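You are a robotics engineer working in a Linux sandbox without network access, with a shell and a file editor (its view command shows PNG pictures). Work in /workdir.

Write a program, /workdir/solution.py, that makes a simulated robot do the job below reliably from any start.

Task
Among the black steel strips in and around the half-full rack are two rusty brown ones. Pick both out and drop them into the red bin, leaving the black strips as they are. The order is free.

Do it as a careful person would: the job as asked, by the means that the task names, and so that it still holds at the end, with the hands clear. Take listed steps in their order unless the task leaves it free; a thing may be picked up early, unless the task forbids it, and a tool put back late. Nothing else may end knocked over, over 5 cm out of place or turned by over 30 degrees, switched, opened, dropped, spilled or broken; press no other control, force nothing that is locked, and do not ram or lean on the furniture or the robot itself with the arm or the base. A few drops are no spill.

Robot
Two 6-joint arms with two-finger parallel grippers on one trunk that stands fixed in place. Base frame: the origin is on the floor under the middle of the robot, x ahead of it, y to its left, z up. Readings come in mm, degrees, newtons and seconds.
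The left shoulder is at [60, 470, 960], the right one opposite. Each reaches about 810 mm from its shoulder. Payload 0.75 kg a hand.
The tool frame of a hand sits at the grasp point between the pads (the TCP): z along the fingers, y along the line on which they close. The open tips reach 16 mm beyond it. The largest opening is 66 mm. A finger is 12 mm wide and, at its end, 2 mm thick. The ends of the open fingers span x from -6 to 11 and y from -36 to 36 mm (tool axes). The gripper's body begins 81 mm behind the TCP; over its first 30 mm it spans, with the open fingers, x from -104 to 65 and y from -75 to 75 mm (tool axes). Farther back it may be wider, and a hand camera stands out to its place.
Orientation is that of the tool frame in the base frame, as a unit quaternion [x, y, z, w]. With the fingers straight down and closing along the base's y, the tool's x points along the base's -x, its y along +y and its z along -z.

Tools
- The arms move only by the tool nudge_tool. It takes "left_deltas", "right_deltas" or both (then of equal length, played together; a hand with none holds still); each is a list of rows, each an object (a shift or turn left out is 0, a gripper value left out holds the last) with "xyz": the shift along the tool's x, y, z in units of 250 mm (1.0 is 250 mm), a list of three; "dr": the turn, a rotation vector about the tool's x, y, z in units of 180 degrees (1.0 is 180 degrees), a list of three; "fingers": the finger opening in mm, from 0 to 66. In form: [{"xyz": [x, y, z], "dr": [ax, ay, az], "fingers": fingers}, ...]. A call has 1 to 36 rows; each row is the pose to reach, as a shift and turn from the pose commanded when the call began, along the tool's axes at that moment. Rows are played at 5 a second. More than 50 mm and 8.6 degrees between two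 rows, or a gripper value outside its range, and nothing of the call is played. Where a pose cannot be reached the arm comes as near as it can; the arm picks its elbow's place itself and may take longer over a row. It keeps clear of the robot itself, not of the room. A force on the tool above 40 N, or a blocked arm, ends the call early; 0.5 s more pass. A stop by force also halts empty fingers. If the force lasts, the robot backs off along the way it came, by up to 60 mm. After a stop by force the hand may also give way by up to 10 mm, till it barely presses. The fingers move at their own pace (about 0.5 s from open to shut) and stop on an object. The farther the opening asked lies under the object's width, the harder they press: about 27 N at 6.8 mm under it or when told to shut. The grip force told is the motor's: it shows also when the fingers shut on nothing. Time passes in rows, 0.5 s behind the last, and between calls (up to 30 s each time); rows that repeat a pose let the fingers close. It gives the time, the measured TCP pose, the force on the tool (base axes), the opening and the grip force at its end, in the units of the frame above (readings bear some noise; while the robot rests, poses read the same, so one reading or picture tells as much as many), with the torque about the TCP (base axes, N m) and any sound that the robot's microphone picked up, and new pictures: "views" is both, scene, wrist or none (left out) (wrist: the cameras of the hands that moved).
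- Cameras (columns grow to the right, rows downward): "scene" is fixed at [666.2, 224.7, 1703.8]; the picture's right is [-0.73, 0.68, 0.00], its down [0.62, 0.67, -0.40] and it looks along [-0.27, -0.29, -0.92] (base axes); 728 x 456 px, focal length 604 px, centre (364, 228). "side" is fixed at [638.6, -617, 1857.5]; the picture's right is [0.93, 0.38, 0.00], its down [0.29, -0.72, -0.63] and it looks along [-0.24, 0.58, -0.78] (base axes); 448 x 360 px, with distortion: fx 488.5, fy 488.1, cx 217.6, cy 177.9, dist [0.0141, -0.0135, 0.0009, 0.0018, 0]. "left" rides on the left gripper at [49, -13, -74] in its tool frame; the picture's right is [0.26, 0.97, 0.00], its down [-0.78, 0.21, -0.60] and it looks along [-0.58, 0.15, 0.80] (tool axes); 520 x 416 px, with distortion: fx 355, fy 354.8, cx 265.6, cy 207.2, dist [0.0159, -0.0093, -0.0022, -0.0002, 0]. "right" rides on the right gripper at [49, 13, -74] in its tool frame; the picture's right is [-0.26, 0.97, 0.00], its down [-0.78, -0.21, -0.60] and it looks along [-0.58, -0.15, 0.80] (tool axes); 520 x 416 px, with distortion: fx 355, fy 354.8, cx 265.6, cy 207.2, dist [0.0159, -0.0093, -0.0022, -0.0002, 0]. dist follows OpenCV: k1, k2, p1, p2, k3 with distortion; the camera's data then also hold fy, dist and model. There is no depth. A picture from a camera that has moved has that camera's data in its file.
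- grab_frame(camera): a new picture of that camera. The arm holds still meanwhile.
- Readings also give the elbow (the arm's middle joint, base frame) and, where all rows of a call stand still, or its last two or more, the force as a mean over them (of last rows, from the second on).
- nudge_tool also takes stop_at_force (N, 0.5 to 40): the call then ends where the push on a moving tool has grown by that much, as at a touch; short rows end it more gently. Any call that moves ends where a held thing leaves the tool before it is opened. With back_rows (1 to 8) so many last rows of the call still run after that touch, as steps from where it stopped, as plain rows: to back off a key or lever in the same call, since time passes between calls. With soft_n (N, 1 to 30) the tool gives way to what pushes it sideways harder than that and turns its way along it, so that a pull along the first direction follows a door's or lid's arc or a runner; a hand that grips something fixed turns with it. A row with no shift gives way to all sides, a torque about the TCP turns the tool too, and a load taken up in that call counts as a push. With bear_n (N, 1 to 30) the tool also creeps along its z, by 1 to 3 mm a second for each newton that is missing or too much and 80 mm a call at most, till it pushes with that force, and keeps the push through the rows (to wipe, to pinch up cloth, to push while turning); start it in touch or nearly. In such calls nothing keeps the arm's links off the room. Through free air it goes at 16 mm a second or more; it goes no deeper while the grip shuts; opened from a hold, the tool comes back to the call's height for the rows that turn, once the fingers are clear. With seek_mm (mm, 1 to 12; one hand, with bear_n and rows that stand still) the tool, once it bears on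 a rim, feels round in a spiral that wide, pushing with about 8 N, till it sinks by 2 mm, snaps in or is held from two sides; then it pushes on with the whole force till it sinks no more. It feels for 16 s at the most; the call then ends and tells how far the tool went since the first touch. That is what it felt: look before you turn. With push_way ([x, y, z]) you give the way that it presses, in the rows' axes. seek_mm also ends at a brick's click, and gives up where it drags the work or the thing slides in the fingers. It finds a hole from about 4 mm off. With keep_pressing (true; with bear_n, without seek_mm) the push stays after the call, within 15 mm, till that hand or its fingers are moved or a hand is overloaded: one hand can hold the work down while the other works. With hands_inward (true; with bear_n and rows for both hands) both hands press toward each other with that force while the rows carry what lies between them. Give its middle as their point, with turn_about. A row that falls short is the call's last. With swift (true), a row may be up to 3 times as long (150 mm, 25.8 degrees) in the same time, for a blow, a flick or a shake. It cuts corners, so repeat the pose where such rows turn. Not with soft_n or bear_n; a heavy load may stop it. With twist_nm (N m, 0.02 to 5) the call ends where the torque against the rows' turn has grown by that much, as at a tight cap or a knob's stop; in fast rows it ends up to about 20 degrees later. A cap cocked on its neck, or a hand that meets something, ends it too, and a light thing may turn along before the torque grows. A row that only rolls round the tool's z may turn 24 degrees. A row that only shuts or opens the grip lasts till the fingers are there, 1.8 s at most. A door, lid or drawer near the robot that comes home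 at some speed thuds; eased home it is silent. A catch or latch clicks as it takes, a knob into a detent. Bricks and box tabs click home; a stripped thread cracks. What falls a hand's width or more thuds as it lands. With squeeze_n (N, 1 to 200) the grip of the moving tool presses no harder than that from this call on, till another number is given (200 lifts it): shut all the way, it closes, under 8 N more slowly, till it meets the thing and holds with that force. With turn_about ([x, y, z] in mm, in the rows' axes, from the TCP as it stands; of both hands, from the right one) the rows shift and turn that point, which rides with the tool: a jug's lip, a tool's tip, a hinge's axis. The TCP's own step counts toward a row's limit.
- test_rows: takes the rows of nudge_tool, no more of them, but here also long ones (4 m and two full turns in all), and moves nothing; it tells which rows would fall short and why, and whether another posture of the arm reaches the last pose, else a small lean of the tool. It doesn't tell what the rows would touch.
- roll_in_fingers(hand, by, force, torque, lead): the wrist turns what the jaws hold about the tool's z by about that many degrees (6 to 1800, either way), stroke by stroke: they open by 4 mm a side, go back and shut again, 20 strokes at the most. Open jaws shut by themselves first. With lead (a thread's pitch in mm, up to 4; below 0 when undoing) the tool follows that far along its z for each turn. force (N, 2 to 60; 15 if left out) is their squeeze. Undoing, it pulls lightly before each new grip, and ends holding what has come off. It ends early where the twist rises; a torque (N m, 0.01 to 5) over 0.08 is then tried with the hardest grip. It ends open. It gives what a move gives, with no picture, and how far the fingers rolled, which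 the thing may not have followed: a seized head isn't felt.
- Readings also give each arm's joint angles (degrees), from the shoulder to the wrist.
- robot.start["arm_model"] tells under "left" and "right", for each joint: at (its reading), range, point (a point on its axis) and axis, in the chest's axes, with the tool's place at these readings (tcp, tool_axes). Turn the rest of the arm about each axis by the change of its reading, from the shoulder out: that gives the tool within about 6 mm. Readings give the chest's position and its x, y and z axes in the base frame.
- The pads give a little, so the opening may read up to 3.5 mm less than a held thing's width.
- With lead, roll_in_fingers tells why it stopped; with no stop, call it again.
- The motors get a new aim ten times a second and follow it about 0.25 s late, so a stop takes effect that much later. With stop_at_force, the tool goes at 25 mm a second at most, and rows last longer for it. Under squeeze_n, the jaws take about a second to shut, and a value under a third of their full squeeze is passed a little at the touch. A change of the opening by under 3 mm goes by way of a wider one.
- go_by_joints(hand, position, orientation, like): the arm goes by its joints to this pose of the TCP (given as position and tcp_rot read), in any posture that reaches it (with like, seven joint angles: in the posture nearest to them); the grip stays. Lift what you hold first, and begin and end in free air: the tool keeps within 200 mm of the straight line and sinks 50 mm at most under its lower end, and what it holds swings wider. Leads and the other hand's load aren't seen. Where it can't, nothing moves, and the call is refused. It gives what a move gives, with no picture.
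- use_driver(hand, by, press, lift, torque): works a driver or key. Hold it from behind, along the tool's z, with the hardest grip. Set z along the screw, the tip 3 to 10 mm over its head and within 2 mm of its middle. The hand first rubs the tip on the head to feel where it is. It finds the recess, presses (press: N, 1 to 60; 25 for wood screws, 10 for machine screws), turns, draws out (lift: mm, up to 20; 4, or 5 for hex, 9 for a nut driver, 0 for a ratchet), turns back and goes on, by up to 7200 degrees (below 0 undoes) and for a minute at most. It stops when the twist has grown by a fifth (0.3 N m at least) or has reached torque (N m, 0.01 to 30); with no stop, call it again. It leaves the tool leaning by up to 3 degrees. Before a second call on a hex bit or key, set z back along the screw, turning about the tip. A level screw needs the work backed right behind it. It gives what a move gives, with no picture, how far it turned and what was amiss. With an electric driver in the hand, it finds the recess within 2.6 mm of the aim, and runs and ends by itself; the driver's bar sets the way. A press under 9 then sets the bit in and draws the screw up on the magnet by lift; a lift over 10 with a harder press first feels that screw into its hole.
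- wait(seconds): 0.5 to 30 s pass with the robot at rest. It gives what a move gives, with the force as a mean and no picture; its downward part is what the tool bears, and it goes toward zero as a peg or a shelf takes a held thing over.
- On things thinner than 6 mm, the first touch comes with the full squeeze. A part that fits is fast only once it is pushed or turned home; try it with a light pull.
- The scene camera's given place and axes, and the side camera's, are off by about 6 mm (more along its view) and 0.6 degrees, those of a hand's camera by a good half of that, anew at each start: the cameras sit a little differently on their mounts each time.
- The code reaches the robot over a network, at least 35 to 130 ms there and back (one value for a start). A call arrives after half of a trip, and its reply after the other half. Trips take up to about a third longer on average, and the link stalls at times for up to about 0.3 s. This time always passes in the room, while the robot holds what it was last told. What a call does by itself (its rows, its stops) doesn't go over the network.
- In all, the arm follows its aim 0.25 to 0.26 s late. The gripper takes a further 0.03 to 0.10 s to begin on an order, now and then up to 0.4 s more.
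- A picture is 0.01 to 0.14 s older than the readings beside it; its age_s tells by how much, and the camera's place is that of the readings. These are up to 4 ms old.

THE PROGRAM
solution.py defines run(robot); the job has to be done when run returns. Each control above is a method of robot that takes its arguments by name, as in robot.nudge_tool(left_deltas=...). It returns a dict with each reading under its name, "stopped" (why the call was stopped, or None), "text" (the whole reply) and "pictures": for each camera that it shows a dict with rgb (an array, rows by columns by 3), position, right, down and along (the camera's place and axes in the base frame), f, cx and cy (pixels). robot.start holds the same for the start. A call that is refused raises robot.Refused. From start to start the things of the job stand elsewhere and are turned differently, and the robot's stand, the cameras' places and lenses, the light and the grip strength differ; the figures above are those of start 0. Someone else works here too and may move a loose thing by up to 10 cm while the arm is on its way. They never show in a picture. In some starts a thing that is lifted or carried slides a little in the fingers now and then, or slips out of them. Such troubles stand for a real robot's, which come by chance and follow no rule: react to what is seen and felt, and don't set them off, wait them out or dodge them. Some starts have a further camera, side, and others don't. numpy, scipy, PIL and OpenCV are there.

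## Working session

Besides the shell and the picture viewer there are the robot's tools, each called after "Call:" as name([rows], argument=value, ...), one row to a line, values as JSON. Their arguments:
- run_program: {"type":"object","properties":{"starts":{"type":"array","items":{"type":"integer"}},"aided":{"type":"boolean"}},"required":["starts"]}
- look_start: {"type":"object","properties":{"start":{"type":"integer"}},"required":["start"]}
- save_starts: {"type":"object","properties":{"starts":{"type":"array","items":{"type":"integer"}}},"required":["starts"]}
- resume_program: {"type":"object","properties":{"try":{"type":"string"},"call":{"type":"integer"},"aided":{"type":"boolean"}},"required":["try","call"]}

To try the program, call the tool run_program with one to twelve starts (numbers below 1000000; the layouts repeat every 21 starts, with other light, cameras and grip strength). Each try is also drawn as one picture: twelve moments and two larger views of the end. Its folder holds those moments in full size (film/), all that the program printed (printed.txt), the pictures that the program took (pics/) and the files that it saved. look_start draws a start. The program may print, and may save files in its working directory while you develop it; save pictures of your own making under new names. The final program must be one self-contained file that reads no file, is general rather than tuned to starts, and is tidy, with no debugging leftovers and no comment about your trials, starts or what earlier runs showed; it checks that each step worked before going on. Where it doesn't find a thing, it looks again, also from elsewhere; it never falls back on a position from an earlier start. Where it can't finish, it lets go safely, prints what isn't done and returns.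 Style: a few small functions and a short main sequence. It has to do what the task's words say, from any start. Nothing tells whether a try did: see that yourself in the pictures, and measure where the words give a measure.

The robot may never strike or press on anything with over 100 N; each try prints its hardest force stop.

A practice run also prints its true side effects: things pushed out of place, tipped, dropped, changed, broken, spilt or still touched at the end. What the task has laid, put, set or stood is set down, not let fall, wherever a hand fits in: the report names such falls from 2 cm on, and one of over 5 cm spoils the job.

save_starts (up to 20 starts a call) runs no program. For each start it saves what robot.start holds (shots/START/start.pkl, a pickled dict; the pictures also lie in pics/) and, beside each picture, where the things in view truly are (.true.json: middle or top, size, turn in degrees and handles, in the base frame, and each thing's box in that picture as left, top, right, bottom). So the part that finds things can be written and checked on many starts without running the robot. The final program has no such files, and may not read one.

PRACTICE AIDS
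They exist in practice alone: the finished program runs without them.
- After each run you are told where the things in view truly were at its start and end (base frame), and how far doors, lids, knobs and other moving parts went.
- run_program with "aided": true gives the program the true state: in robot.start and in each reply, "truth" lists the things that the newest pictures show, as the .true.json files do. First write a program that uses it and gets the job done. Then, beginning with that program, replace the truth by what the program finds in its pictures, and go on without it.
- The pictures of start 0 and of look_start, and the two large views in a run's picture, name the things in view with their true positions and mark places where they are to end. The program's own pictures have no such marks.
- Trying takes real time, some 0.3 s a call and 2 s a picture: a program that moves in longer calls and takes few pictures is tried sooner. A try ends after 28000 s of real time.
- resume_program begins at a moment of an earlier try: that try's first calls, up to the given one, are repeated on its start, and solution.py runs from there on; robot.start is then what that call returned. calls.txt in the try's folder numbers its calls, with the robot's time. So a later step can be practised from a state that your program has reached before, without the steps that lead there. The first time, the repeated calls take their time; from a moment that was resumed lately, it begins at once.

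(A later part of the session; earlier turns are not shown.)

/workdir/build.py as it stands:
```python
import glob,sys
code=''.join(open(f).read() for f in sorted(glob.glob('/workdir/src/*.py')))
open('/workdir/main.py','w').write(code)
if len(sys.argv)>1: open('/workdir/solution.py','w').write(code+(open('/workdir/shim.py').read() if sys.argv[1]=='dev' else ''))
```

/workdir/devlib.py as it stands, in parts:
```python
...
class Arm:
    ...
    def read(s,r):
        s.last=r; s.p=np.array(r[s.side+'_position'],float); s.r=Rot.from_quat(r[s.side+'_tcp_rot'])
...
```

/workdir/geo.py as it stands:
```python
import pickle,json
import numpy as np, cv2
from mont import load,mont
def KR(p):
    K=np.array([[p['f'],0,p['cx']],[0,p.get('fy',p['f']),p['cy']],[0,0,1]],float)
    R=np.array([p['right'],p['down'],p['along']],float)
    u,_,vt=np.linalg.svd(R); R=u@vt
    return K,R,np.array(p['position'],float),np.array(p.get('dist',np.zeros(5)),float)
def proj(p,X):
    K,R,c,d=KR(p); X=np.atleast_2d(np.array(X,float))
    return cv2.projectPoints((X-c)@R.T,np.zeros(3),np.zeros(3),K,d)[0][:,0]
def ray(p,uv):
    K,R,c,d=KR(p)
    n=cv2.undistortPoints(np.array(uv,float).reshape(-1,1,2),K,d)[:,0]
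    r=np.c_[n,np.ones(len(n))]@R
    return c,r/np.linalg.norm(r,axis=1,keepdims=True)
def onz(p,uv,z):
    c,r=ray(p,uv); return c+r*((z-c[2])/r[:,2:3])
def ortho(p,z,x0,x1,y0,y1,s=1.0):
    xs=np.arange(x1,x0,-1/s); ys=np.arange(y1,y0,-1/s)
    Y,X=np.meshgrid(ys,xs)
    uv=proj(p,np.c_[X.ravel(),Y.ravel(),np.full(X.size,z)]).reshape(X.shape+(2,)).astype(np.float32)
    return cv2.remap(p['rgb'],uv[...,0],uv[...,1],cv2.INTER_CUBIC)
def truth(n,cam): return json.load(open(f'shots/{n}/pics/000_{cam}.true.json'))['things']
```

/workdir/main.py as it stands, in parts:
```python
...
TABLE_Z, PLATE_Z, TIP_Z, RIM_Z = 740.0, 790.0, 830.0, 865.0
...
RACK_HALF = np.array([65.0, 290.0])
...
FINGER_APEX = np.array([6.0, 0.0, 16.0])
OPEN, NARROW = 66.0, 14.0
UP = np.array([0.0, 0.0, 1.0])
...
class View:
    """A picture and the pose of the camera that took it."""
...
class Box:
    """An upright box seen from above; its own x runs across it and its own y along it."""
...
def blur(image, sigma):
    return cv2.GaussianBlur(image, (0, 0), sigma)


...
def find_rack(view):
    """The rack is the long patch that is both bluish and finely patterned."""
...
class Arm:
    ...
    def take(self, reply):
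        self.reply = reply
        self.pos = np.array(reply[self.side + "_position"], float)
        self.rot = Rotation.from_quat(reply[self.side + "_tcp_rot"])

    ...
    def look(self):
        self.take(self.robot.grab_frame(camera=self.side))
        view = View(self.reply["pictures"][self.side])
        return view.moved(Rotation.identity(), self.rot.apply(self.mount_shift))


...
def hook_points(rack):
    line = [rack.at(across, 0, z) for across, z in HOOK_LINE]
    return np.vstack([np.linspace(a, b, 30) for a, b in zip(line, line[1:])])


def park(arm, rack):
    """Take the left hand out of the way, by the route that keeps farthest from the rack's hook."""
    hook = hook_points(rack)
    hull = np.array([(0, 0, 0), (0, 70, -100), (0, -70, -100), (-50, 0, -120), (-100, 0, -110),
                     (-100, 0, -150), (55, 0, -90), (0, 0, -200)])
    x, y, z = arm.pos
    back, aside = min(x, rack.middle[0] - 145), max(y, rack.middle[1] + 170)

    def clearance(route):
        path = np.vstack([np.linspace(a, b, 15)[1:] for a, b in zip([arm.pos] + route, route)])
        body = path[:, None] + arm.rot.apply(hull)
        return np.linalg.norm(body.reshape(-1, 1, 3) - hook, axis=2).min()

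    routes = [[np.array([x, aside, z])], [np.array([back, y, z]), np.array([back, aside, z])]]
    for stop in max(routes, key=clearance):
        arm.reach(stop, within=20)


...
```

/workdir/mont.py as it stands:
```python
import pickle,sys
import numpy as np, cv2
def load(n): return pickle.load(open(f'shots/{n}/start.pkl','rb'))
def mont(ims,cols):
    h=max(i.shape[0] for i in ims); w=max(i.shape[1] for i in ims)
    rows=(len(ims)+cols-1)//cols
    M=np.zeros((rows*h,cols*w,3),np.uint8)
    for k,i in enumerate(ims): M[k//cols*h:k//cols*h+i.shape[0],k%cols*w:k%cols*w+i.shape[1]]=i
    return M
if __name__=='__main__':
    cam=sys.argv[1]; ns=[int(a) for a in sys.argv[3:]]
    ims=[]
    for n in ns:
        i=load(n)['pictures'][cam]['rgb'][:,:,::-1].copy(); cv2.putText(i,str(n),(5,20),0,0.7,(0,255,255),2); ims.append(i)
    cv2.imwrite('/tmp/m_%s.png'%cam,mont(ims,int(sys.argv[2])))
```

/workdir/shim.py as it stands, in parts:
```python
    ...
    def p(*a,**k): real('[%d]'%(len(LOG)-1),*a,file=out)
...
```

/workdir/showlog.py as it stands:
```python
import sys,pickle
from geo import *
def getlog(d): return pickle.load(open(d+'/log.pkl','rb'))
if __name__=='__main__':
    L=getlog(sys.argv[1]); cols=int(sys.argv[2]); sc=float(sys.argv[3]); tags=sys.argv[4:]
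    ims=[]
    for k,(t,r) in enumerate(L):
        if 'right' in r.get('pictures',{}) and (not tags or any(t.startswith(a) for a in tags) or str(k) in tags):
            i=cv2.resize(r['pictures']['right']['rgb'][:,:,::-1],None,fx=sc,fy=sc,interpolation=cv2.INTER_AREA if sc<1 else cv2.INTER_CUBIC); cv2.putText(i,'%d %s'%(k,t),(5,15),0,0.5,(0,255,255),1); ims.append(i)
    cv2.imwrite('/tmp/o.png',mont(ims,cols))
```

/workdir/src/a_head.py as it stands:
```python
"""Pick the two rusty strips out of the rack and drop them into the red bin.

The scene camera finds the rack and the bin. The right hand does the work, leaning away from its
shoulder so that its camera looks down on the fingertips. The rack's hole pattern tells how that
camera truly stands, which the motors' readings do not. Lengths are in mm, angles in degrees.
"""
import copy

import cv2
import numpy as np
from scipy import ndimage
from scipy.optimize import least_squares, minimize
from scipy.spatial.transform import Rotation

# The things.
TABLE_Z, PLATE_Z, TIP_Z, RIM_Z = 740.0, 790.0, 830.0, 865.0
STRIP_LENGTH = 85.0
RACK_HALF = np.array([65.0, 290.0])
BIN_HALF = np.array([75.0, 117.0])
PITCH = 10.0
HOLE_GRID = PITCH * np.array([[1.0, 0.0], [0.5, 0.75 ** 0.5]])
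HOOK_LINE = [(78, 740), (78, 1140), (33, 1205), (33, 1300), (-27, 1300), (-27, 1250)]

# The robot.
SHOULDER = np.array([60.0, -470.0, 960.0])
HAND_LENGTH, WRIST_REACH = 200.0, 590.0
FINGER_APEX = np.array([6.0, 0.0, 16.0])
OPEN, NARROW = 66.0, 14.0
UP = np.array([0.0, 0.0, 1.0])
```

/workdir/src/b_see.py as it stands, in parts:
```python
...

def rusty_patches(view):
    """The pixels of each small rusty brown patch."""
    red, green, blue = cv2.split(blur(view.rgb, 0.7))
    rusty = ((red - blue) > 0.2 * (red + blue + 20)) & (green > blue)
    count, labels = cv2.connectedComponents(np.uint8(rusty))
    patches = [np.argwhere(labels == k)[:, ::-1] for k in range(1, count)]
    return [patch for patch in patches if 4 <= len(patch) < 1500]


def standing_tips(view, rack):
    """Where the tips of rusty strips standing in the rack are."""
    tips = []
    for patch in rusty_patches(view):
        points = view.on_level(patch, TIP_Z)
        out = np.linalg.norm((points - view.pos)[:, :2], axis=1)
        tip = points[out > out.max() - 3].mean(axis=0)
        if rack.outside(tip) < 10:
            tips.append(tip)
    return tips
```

```bash
cd /workdir; python3 - <<'E'
s=open('src/c_move.py').read()
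s=s.replace('''        self.take(self.robot.grab_frame(camera=self.side))
        view = View(self.reply["pictures"][self.side])
''','''        view = View(self.robot.grab_frame(camera=self.side)["pictures"][self.side])
''')
s=s.replace('''(-50, 0, -120), (-100, 0, -110),
                     (-100, 0, -150), (55, 0, -90), (0, 0, -200)])''','''(-60, 0, -120), (-120, 0, -100),
                     (-120, 0, -140), (60, 0, -90), (0, 0, -160), (0, 0, -220)])''')
s=s.replace("min(x, rack.middle[0] - 145), max(y, rack.middle[1] + 170)","min(x, rack.middle[0] - 140), max(y, rack.middle[1] + 160)")
s=s.replace("[np.array([back, y, z]), np.array([back, aside, z])]]","[np.array([back, y, PARK_Z]), np.array([back, aside, PARK_Z])]]")
open('src/c_move.py','w').write(s)
s=open('src/a_head.py').read()
s=s.replace("OPEN, NARROW","PARK_Z = 1000.0\nOPEN, NARROW")
open('src/a_head.py','w').write(s)
E
python3 build.py dev
cat > t_park.py <<'E'
from main import *
import main
from geo import load,truth
class Fake(Arm):
    def reach(s,pos,*a,**k): s.path.append(pos)
for n in list(range(19))+[20,21,22,40,61]:
    s=load(n); T=truth(n,'scene')+truth(n,'right')+truth(n,'left')
    B=np.array(min([t['centre'] for t in T if t['name']=='rusty strip'],key=lambda c:c[1]))
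    class R: start=s
    a=Fake(R,'left'); a.path=[]; park(a,find_rack(View(s['pictures']['scene'])))
    hook=hook_points(Box(B[0]+5,B[1]+230,0,RACK_HALF))
    hull=np.array([(0,0,0),(0,75,-100),(0,-75,-100),(-60,0,-120),(-125,20,-100),(-125,-20,-100),(-125,20,-140),(-125,-20,-140),(60,0,-90),(0,0,-160),(0,0,-220)])
    path=np.vstack([np.linspace(p,q,30) for p,q in zip([a.pos]+a.path,a.path)])
    d=np.linalg.norm((path[:,None]+a.rot.apply(hull))[:,:,None]-hook,axis=3).min((1,2))
    print(n,len(a.path),'start %.0f min %.0f'%(d[0],d.min()),end=' | ')
E
python3 t_park.py
```

```text
0 2 start 32 min 31 | 1 2 start 50 min 44 | 2 2 start 51 min 43 | 3 1 start 47 min 47 | 4 2 start 48 min 38 | 5 2 start 24 min 24 | 6 2 start 55 min 55 | 7 1 start 46 min 46 | 8 2 start 24 min 15 | 9 1 start 39 min 39 | 10 2 start 51 min 51 | 11 2 start 46 min 45 | 12 2 start 31 min 31 | 13 2 start 31 min 29 | 14 2 start 46 min 46 | 15 2 start 40 min 39 | 16 1 start 37 min 37 | 17 2 start 47 min 43 | 18 2 start 37 min 37 | 20 2 start 43 min 43 | 21 1 start 41 min 41 | 22 2 start 35 min 35 | 40 2 start 14 min 14 | 61 2 start 31 min 31 | 
```

Call:
run_program(starts=[11,4,3], aided=true)

```text
start 11: the program ran to its end; ended at 22 s after 16 calls; force stops 0; side effects: none; picture: runs/006_start11/film.png
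truly, at the start (base frame, mm): rusty strip middle [310.0, 132.0, 788.0], turned 67.0 degrees; reject bin middle [533.0, 157.0, 802.0], turned -7.0 degrees; rusty strip middle [313.0, 2.0, 788.0], turned 127.0 degrees; racked strip middle [279.0, -41.0, 788.0], turned 42.0 degrees; racked strip middle [288.0, -42.0, 788.0], turned -80.0 degrees; racked strip middle [282.0, -33.0, 788.0], turned 164.0 degrees; racked strip middle [293.0, -32.0, 788.0], turned 92.0 degrees; racked strip middle [272.0, -32.0, 788.0], turned 154.0 degrees; racked strip middle [298.0, -41.0, 788.0], turned 109.0 degrees; racked strip middle [279.0, -25.0, 788.0], turned -34.0 degrees; racked strip middle [289.0, -24.0, 788.0], turned 20.0 degrees; racked strip middle [298.0, -25.0, 788.0], turned -125.0 degrees; racked strip middle [304.0, -33.0, 788.0], turned -1.0 degrees; racked strip middle [307.0, -41.0, 788.0], turned 143.0 degrees; racked strip middle [284.0, -15.0, 788.0], turned 33.0 degrees; racked strip middle [294.0, -17.0, 788.0], turned -79.0 degrees
truly, at the end (base frame, mm): rusty strip middle [310.0, 132.0, 788.0], turned 67.0 degrees; reject bin middle [533.0, 157.0, 802.0], turned -7.0 degrees; rusty strip middle [313.0, 2.0, 788.0], turned 127.0 degrees; racked strip middle [339.0, 9.0, 788.0], turned -49.0 degrees; racked strip middle [334.0, 18.0, 788.0], turned -76.0 degrees; racked strip middle [344.0, 0.0, 788.0], turned -54.0 degrees; racked strip middle [343.0, 18.0, 788.0], turned -136.0 degrees; racked strip middle [350.0, 10.0, 788.0], turned 13.0 degrees; racked strip middle [338.0, -8.0, 788.0], turned -107.0 degrees; racked strip middle [348.0, -7.0, 788.0], turned 141.0 degrees; racked strip middle [354.0, 0.0, 788.0], turned -71.0 degrees; racked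 strip middle [338.0, 27.0, 788.0], turned 176.0 degrees; racked strip middle [328.0, 27.0, 788.0], turned 175.0 degrees; racked strip middle [354.0, 18.0, 788.0], turned -47.0 degrees; racked strip middle [349.0, 26.0, 788.0], turned -50.0 degrees; racked strip middle [359.0, 9.0, 788.0], turned -69.0 degrees

start 4: the program ran to its end; ended at 80 s after 67 calls; force stops 0; side effects: none; picture: runs/006_start4/film.png
truly, at the start (base frame, mm): rusty strip middle [310.0, 82.0, 788.0], turned 67.0 degrees; reject bin middle [553.0, 19.0, 802.0], turned 10.0 degrees; rusty strip middle [313.0, -48.0, 788.0], turned 127.0 degrees; racked strip middle [279.0, -91.0, 788.0], turned 42.0 degrees; racked strip middle [288.0, -92.0, 788.0], turned -80.0 degrees; racked strip middle [272.0, -82.0, 788.0], turned 154.0 degrees; racked strip middle [282.0, -82.0, 788.0], turned 164.0 degrees; racked strip middle [298.0, -91.0, 788.0], turned 109.0 degrees; racked strip middle [293.0, -82.0, 788.0], turned 92.0 degrees; racked strip middle [279.0, -75.0, 788.0], turned -34.0 degrees; racked strip middle [307.0, -91.0, 788.0], turned 143.0 degrees; racked strip middle [289.0, -74.0, 788.0], turned 20.0 degrees; racked strip middle [304.0, -83.0, 788.0], turned -1.0 degrees; racked strip middle [298.0, -75.0, 788.0], turned -125.0 degrees; racked strip middle [272.0, -66.0, 788.0], turned -166.0 degrees; racked strip middle [319.0, -92.0, 788.0], turned 11.0 degrees
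truly, at the end (base frame, mm): rusty strip middle [310.0, 82.0, 788.0], turned 67.0 degrees; reject bin middle [553.0, 19.0, 802.0], turned 10.0 degrees; rusty strip middle [313.0, -48.0, 788.0], turned 127.0 degrees; plastic cup middle [700.0, -120.0, 776.0], turned -90.0 degrees; racked strip middle [380.0, -23.0, 788.0], turned 22.0 degrees; racked strip middle [379.0, -7.0, 788.0], turned -89.0 degrees; racked strip middle [379.0, 13.0, 788.0], turned 80.0 degrees; racked strip middle [378.0, -40.0, 788.0], turned 153.0 degrees; racked strip middle [380.0, 28.0, 787.0], turned 67.0 degrees; racked strip middle [379.0, -59.0, 788.0], turned -61.0 degrees; racked strip middle [374.0, -13.0, 788.0], turned 83.0 degrees; racked strip middle [374.0, 4.0, 788.0], turned 129.0 degrees; racked strip middle [373.0, -31.0, 788.0], turned 158.0 degrees; racked strip middle [374.0, -48.0, 788.0], turned 93.0 degrees; racked strip middle [375.0, 21.0, 788.0], turned 64.0 degrees; racked strip middle [379.0, -75.0, 788.0], turned 9.0 degrees

start 3: the program ran to its end; ended at 70 s after 67 calls; force stops 0; side effects: none; picture: runs/006_start3/film.png
truly, at the start (base frame, mm): rusty strip middle [310.0, 32.0, 788.0], turned 67.0 degrees; reject bin middle [518.0, -32.0, 802.0], turned -7.0 degrees; rusty strip middle [313.0, -98.0, 788.0], turned 127.0 degrees; racked strip middle [319.0, -142.0, 788.0], turned 11.0 degrees; racked strip middle [307.0, -141.0, 788.0], turned 143.0 degrees; racked strip middle [329.0, -143.0, 788.0], turned -54.0 degrees; racked strip middle [314.0, -134.0, 788.0], turned -40.0 degrees; racked strip middle [322.0, -133.0, 788.0], turned -165.0 degrees; racked strip middle [298.0, -141.0, 788.0], turned 109.0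 degrees; racked strip middle [304.0, -133.0, 788.0], turned -1.0 degrees; racked strip middle [338.0, -141.0, 788.0], turned 125.0 degrees; racked strip middle [334.0, -133.0, 788.0], turned 16.0 degrees; racked strip middle [288.0, -142.0, 788.0], turned -80.0 degrees; racked strip middle [293.0, -132.0, 788.0], turned 92.0 degrees; racked strip middle [327.0, -124.0, 788.0], turned 157.0 degrees; racked strip middle [298.0, -125.0, 788.0], turned -125.0 degrees
truly, at the end (base frame, mm): rusty strip middle [527.0, -66.0, 746.0], turned -131.0 degrees; reject bin middle [518.0, -32.0, 802.0], turned -7.0 degrees; rusty strip middle [490.0, -80.0, 746.0], turned -145.0 degrees; racked strip middle [380.0, -73.0, 788.0], turned 22.0 degrees; racked strip middle [379.0, -57.0, 788.0], turned -89.0 degrees; racked strip middle [378.0, -90.0, 788.0], turned 153.0 degrees; racked strip middle [379.0, -109.0, 788.0], turned -61.0 degrees; racked strip middle [379.0, -37.0, 788.0], turned 80.0 degrees; racked strip middle [374.0, -63.0, 788.0], turned 83.0 degrees; racked strip middle [373.0, -81.0, 788.0], turned 158.0 degrees; racked strip middle [374.0, -98.0, 788.0], turned 93.0 degrees; racked strip middle [379.0, -125.0, 788.0], turned 9.0 degrees; racked strip middle [374.0, -46.0, 788.0], turned 129.0 degrees; racked strip middle [380.0, -22.0, 787.0], turned 67.0 degrees; racked strip middle [374.0, -117.0, 788.0], turned -58.0 degrees; racked strip middle [375.0, -29.0, 788.0], turned 64.0 degrees
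```

```bash
cd /workdir; for n in 11 4 3; do echo == $n; cat runs/006_start$n/debug.txt | cut -c1-110 | head -34; done; python3 - <<'E'
from showlog import *
ims=[]
for n,ks in ((11,None),(4,None)):
    L=getlog('runs/006_start%d'%n)
    sel=[(k,t,r) for k,(t,r) in enumerate(L) if 'right' in r.get('pictures',{}) and k>0][:8 if n==4 else 4]
    for k,t,r in sel:
        i=r['pictures']['right']['rgb'][:,:,::-1].copy(); cv2.putText(i,'%d: %d %s'%(n,k,t),(5,15),0,0.5,(0,255,255),1); ims.append(cv2.resize(i,None,fx=.85,fy=.85))
cv2.imwrite('/tmp/o.png',mont(ims,4))
E
```

```text
== 11
[8] survey [[312. 123. 830.]
 [317. 104. 830.]
 [315.  -0. 830.]
 [269. -18. 830.]
 [269. -25. 830.]
 [269. -31. 830.]
 [270. -50. 830.]]
[10] TROUBLE the strip is lost from sight
[16] survey [[311. 123. 830.]
 [316.  -1. 830.]
 [267. -21. 830.]
 [267. -30. 830.]
 [268. -35. 830.]
 [268. -54. 830.]]
== 4
[8] survey [[314.  96. 830.]
 [314. -44. 830.]
 [255. -42. 830.]
 [262. -44. 830.]
 [254. -45. 830.]
 [257. -46. 830.]
 [262. -59. 830.]
 [263. -89. 830.]]
[10] locate [247.  -96.8 835.5] [-14.7  -9.4 -81.3] [-2.4  4.1  0.3]
[12] locate [242.8 -92.7 838.9] [ -4.2   5.6 -51.7] [5.  5.8 0. ]
[14] locate [240.3 -98.5 833.4] [ -3.3  -7.5 -54.5] [-8.5  5.7 -0.2]
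[16] no grid
[16] locate [245.6 -97.7 830. ] [  5.3  -0.7 -22.4] [0. 0. 0.]
[18] no grid
[18] locate [247.8 -96.9 830. ] [3.2 1.  4. ] [0. 0. 0.]
[20]   lift [ 0.  -1.   0.1] [1.3, 0.5, -6.6] None
[21]   lift [ 0.4 -0.6  2.5] [3.4, 4.1, -8.6] None
[22]   lift [-1.1  0.5  7.3] [1.5, 5.2, -8.3] None
[23]   lift [-0.7 -1.6 21.5] [-0.6, -2.6, -10.5] None
[24]   lift [-0.5 -0.6 36.9] [-1.6, -1.2, -11.0] None
[25]   lift [-0.9  0.1 52.7] [-1.6, -1.0, -10.5] None
[29] bin [557.29706599  22.12272622] [590.78274257  63.57531116]
[32] heard False
[39] survey [[314.  96. 830.]
 [314. -43. 830.]
 [255. -43. 830.]
 [251. -45. 830.]
 [260. -50. 830.]
 [251. -51. 830.]
 [260. -56. 830.]
 [260. -85. 830.]]
[41] locate [244.  -79.1 835.7] [-17.1   4.  -86.7] [-3.8  4.8  0.1]
[43] locate [241.2 -75.  835.6] [ -2.5   4.8 -57.9] [-5.9  4.3 -0.5]
[45] locate [242.3 -71.3 836.5] [  0.8   3.7 -38.1] [-5.6  3.9 -0.7]
== 3
[7] survey [[ 311.   18.  830.]
 [ 317. -104.  830.]]
[9] locate [316.7 -95.1 826.7] [  0.9  11.  -99.5] [ 4.   1.  -0.2]
[11] locate [316.8 -93.8 828.4] [  0.8   2.2 -51.8] [ 4.5  1.8 -0.3]
[13] locate [316.  -94.  828.3] [ -1.8  -3.6 -39. ] [ 4.   2.  -0.4]
[15] locate [315.3 -94.6 828.1] [ -0.8  -1.8 -20.1] [ 4.   2.1 -0.5]
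[17] locate [314.7 -94.5 828.4] [-0.1  0.6  4.1] [ 3.8  1.5 -0. ]
[19]   lift [-0.1  0.  -0.1] [2.5, 4.7, -5.4] None
[20]   lift [-1.2 -0.6  0.5] [2.7, 3.3, -11.0] None
[21]   lift [-1.1 -1.4  4.5] [0.7, 0.9, -10.7] None
[22]   lift [-0.4 -0.4 10.1] [-1.6, -0.7, -10.6] None
[23]   lift [ 1.  -0.2 25.2] [2.6, 2.7, -8.8] None
[24]   lift [ 0.1 -1.5 41.4] [0.4, -1.1, -9.5] None
[25]   lift [ 0.2  0.3 58. ] [-0.4, -0.6, -9.5] None
[29] bin [534.71073656 -29.11245776] [534.78905561 -31.06609515]
[32] heard False
[38] survey [[312.  18. 830.]]
[40] locate [316.6  36.3 826. ] [   5.9   22.4 -100.7] [ 3.9  1.6 -0.1]
[42] locate [316.1  36.1 826.6] [ -2.2  -1.9 -54.5] [ 3.8  2.5 -0.5]
[44] locate [315.9  35.9 826.5] [ -0.   -2.3 -38.6] [ 3.8  2.4 -0.4]
[46] locate [315.6  35.7 826.8] [  0.8  -0.6 -20. ] [ 4.   2.8 -0.1]
[48] locate [314.6  35.6 826.6] [-0.9 -0.8  4.8] [ 3.6  1.8 -0.3]
[50]   lift [-0.1  0.   0. ] [-0.1, -0.4, -5.3] None
[51]   lift [-0.5 -1.   0.2] [5.8, 12.1, -6.0] None
[52]   lift [-0.9 -1.2  1.6] [4.8, 10.0, -7.1] None
[53]   lift [-1.  -0.9  5.1] [1.5, 4.7, -7.4] None
[54]   lift [ 0.6 -0.1 20.6] [-1.1, 0.5, -8.5] None
[55]   lift [ 1.  -1.5 35.8] [-0.1, 0.1, -9.5] None
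[56]   lift [ 1.1  0.1 52.8] [0.3, -1.2, -9.1] None
[60] bin [533.32562631 -28.39037127] [534.03639138 -39.48549094]
[63] heard False
```

View /tmp/o.png

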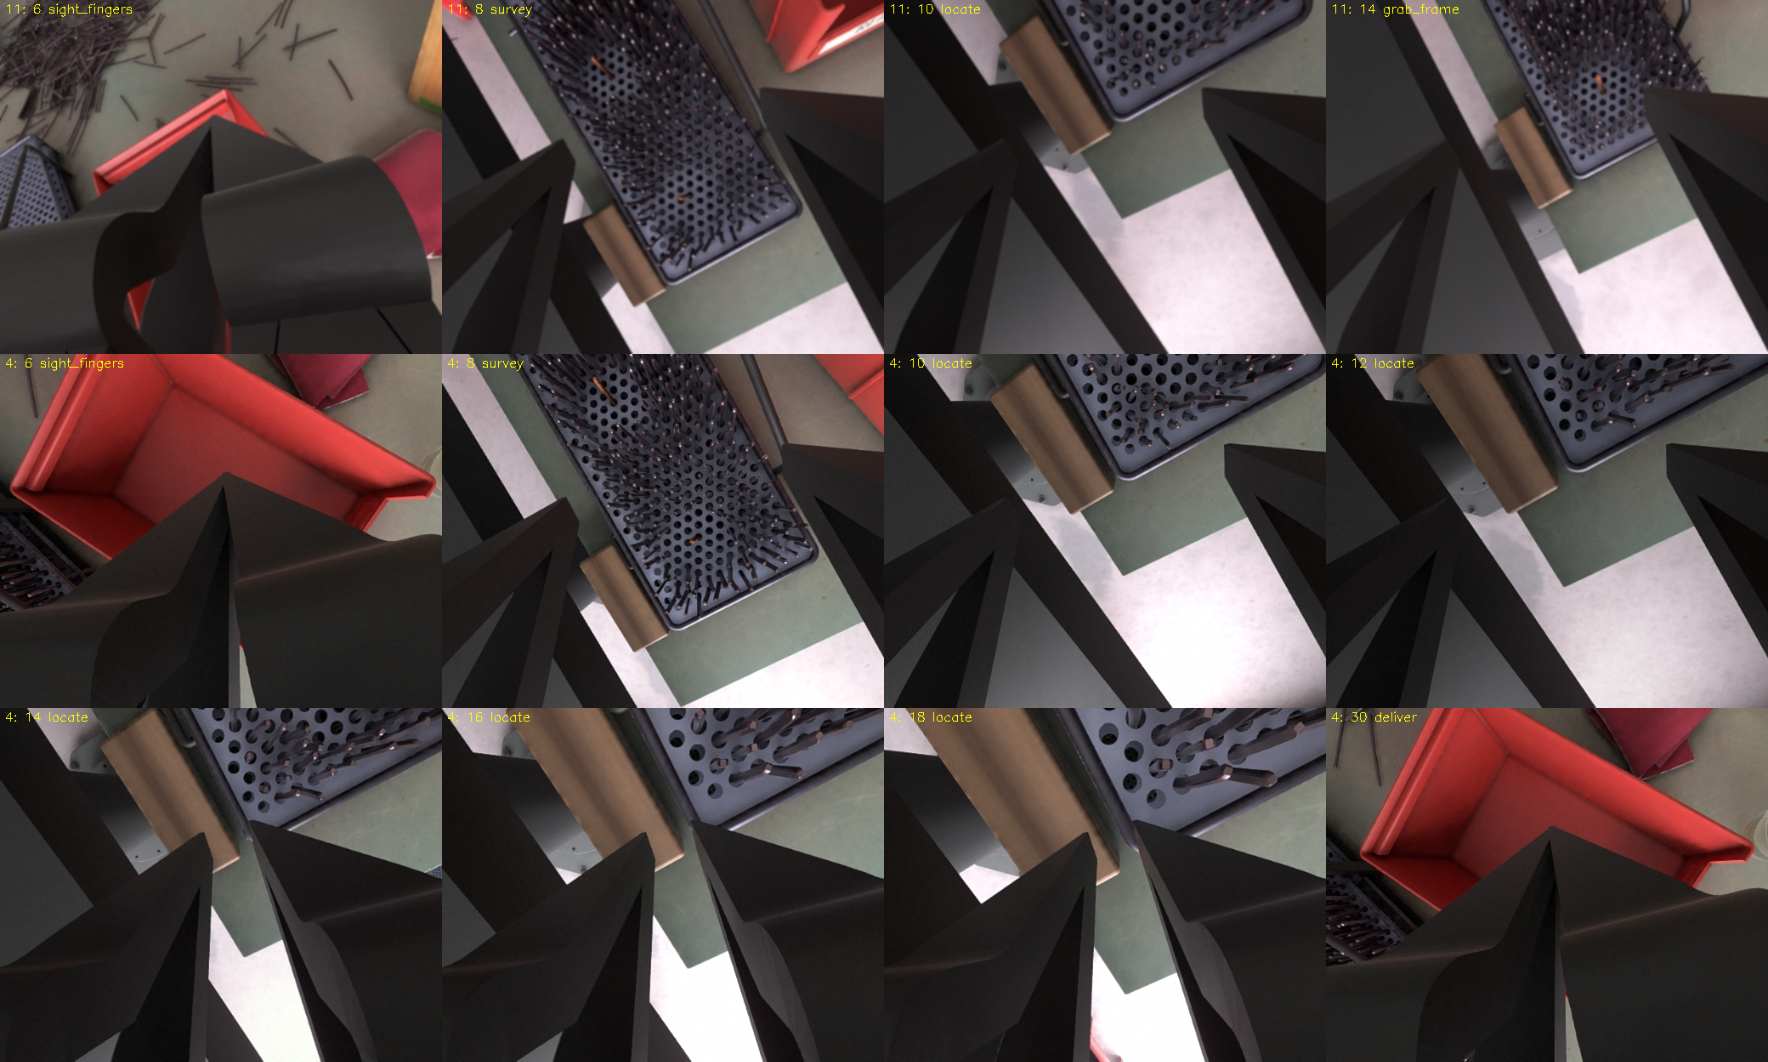

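```bash
cd /workdir; cat > t_col.py <<'E'
from main import *
from geo import load,truth,mont
from showlog import getlog
import glob
def feats(rgb):
    r,g,b=cv2.split(blur(rgb.astype(np.float32),.7)); s=(r+g+b)/3+10
    return (r-g)/s,(g-b)/s
def stat(tag,p,T):
    a,c=feats(p['rgb']); o=''
    for t in T:
        if t['name']=='rusty strip' and 'box' in t:
            l,u,rr,d=t['box']; sl=np.s_[max(u-2,0):d+3,max(l-2,0):rr+3]
            if a[sl].size:
                k=np.argsort((a+2*c)[sl].ravel())[-4:]; o+=' (%.2f %.2f)'%(a[sl].ravel()[k].mean(),c[sl].ravel()[k].mean())
    m=ndimage.binary_erosion((a>.1)&(a<.33)&(c>.1)&(c<.3),iterations=5); m[150:]=0 if tag[0]=='s' else m[150:]
    if m.sum()>50: o+='  wood %.2f %.2f'%(np.percentile(a[m],98),np.percentile(c[m],98))
    g=(p['rgb'].min(2)>150); 
    if g.sum()>500: o+='  floor %.2f %.2f'%(np.median(a[g]),np.median(c[g]))
    if '(' in o: print(tag,o)
if __name__=='__main__':
  for n in list(range(19))+[20,21,22,40,61]: stat('s%d'%n,load(n)['pictures']['right'],truth(n,'right'))
  for d in ('runs/006_start3','runs/006_start4','runs/006_start11'):
    for k,(t,r) in enumerate(getlog(d)):
        if k and 'right' in r.get('pictures',{}) and k<38: stat('%s %d %s'%(d[-2:],k,t),r['pictures']['right'],r['truth'])
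E
python3 t_col.py
```

```text
s0  (0.47 0.18) (0.42 0.15)  wood 0.23 0.15  floor 0.02 -0.05
s3  (0.42 0.16)  floor 0.00 -0.10
s4  (0.49 0.18)  floor 0.06 -0.03
s6  (0.50 0.19)  floor 0.06 -0.04
s7  (0.50 0.20)  floor 0.05 -0.05
s8  (0.56 0.17) (0.50 0.15)  floor 0.07 -0.07
s9  (0.53 0.22)  floor 0.08 -0.02
s10  (0.49 0.20)  floor 0.07 -0.04
s11  (0.55 0.20) (0.49 0.16)  floor 0.07 -0.04
s12  (0.50 0.21)  floor 0.05 -0.05
s13  (0.43 0.18) (0.39 0.14)  floor -0.00 -0.07
s15  (0.51 0.24) (0.43 0.18)  floor 0.02 -0.02
s16  (0.01 -0.19) (0.42 0.11)  floor 0.02 -0.05
s17  (0.54 0.19) (0.48 0.17)  floor 0.06 -0.04
s18  (0.04 -0.14) (0.49 0.17)  floor 0.07 -0.04
s20  (0.50 0.18) (0.42 0.13)  floor 0.04 -0.07
s21  (0.53 0.19) (0.48 0.17)  wood 0.30 0.17  floor 0.08 -0.03
s22  (0.56 0.14) (0.50 0.13)  floor 0.08 -0.07
s40  (0.52 0.17) (0.46 0.16)  wood 0.29 0.17  floor 0.07 -0.03
```

```bash
cd /workdir; python3 - <<'E'
s=open('src/b_see.py').read()
i=s.index('def rusty_patches'); j=s.index('def standing_tips')
s=s[:i]+'''def rusty_patches(view):
    """The pixels of each thin rusty patch: redder than wood, yellower than the bin."""
    red, green, blue = cv2.split(blur(view.rgb, 0.8))
    light = (red + green + blue) / 3 + 10
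    rust = np.minimum(red - green, 3 * (green - blue)) / light
    width = int(np.clip(4000 / max(view.pos[2] - TIP_Z, 1), 15, 51)) | 1
    around = cv2.morphologyEx(blur(rust, 1.5), cv2.MORPH_OPEN, np.ones((width, width), np.uint8))
    thin = rust - np.maximum(around, 0)
    count, labels = cv2.connectedComponents(np.uint8((thin > 0.13) & (green - blue < 0.75 * (red - green))))
    strong = np.bincount(labels[(rust > 0.3) & (thin > 0.22)], minlength=count)
    return [np.argwhere(labels == k)[:, ::-1] for k in range(1, count) if strong[k] >= 3]


'''+s[j:]
open('src/b_see.py','w').write(s)
E
python3 build.py dev; cat > t_rust.py <<'E'
from main import *
from geo import mont
from showlog import getlog
import sys
ims=[]
def show(tag,p):
    v=View(p); i=p['rgb'][:,:,::-1].copy()
    for q in rusty_patches(v):
        i[q[:,1],q[:,0]]=(0,255,0); l,u=q.min(0); r,d=q.max(0); cv2.rectangle(i,(l-6,u-6),(r+6,d+6),(255,255,0),2)
    cv2.putText(i,tag,(5,25),0,0.9,(0,255,255),2); ims.append(cv2.resize(i,None,fx=SC,fy=SC,interpolation=cv2.INTER_AREA))
SC=float(sys.argv[1]); cols=int(sys.argv[2])
for a in sys.argv[3:]:
    d,ks=a.split(':'); L=getlog('runs/'+d)
    for k,(t,r) in enumerate(L):
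        if 'right' in r.get('pictures',{}) and (str(k) in ks.split(',') or t in ks.split(',')): show('%s %d'%(d[9:],k),r['pictures']['right'])
cv2.imwrite('/tmp/o.png',mont(ims,cols))
E
python3 t_rust.py 0.6 6 006_start11:survey,locate,14 006_start4:8,10,14,deliver 006_start3:survey,9,13,17,48,deliver 004_start0:18,33
```

```text
(no output)
```

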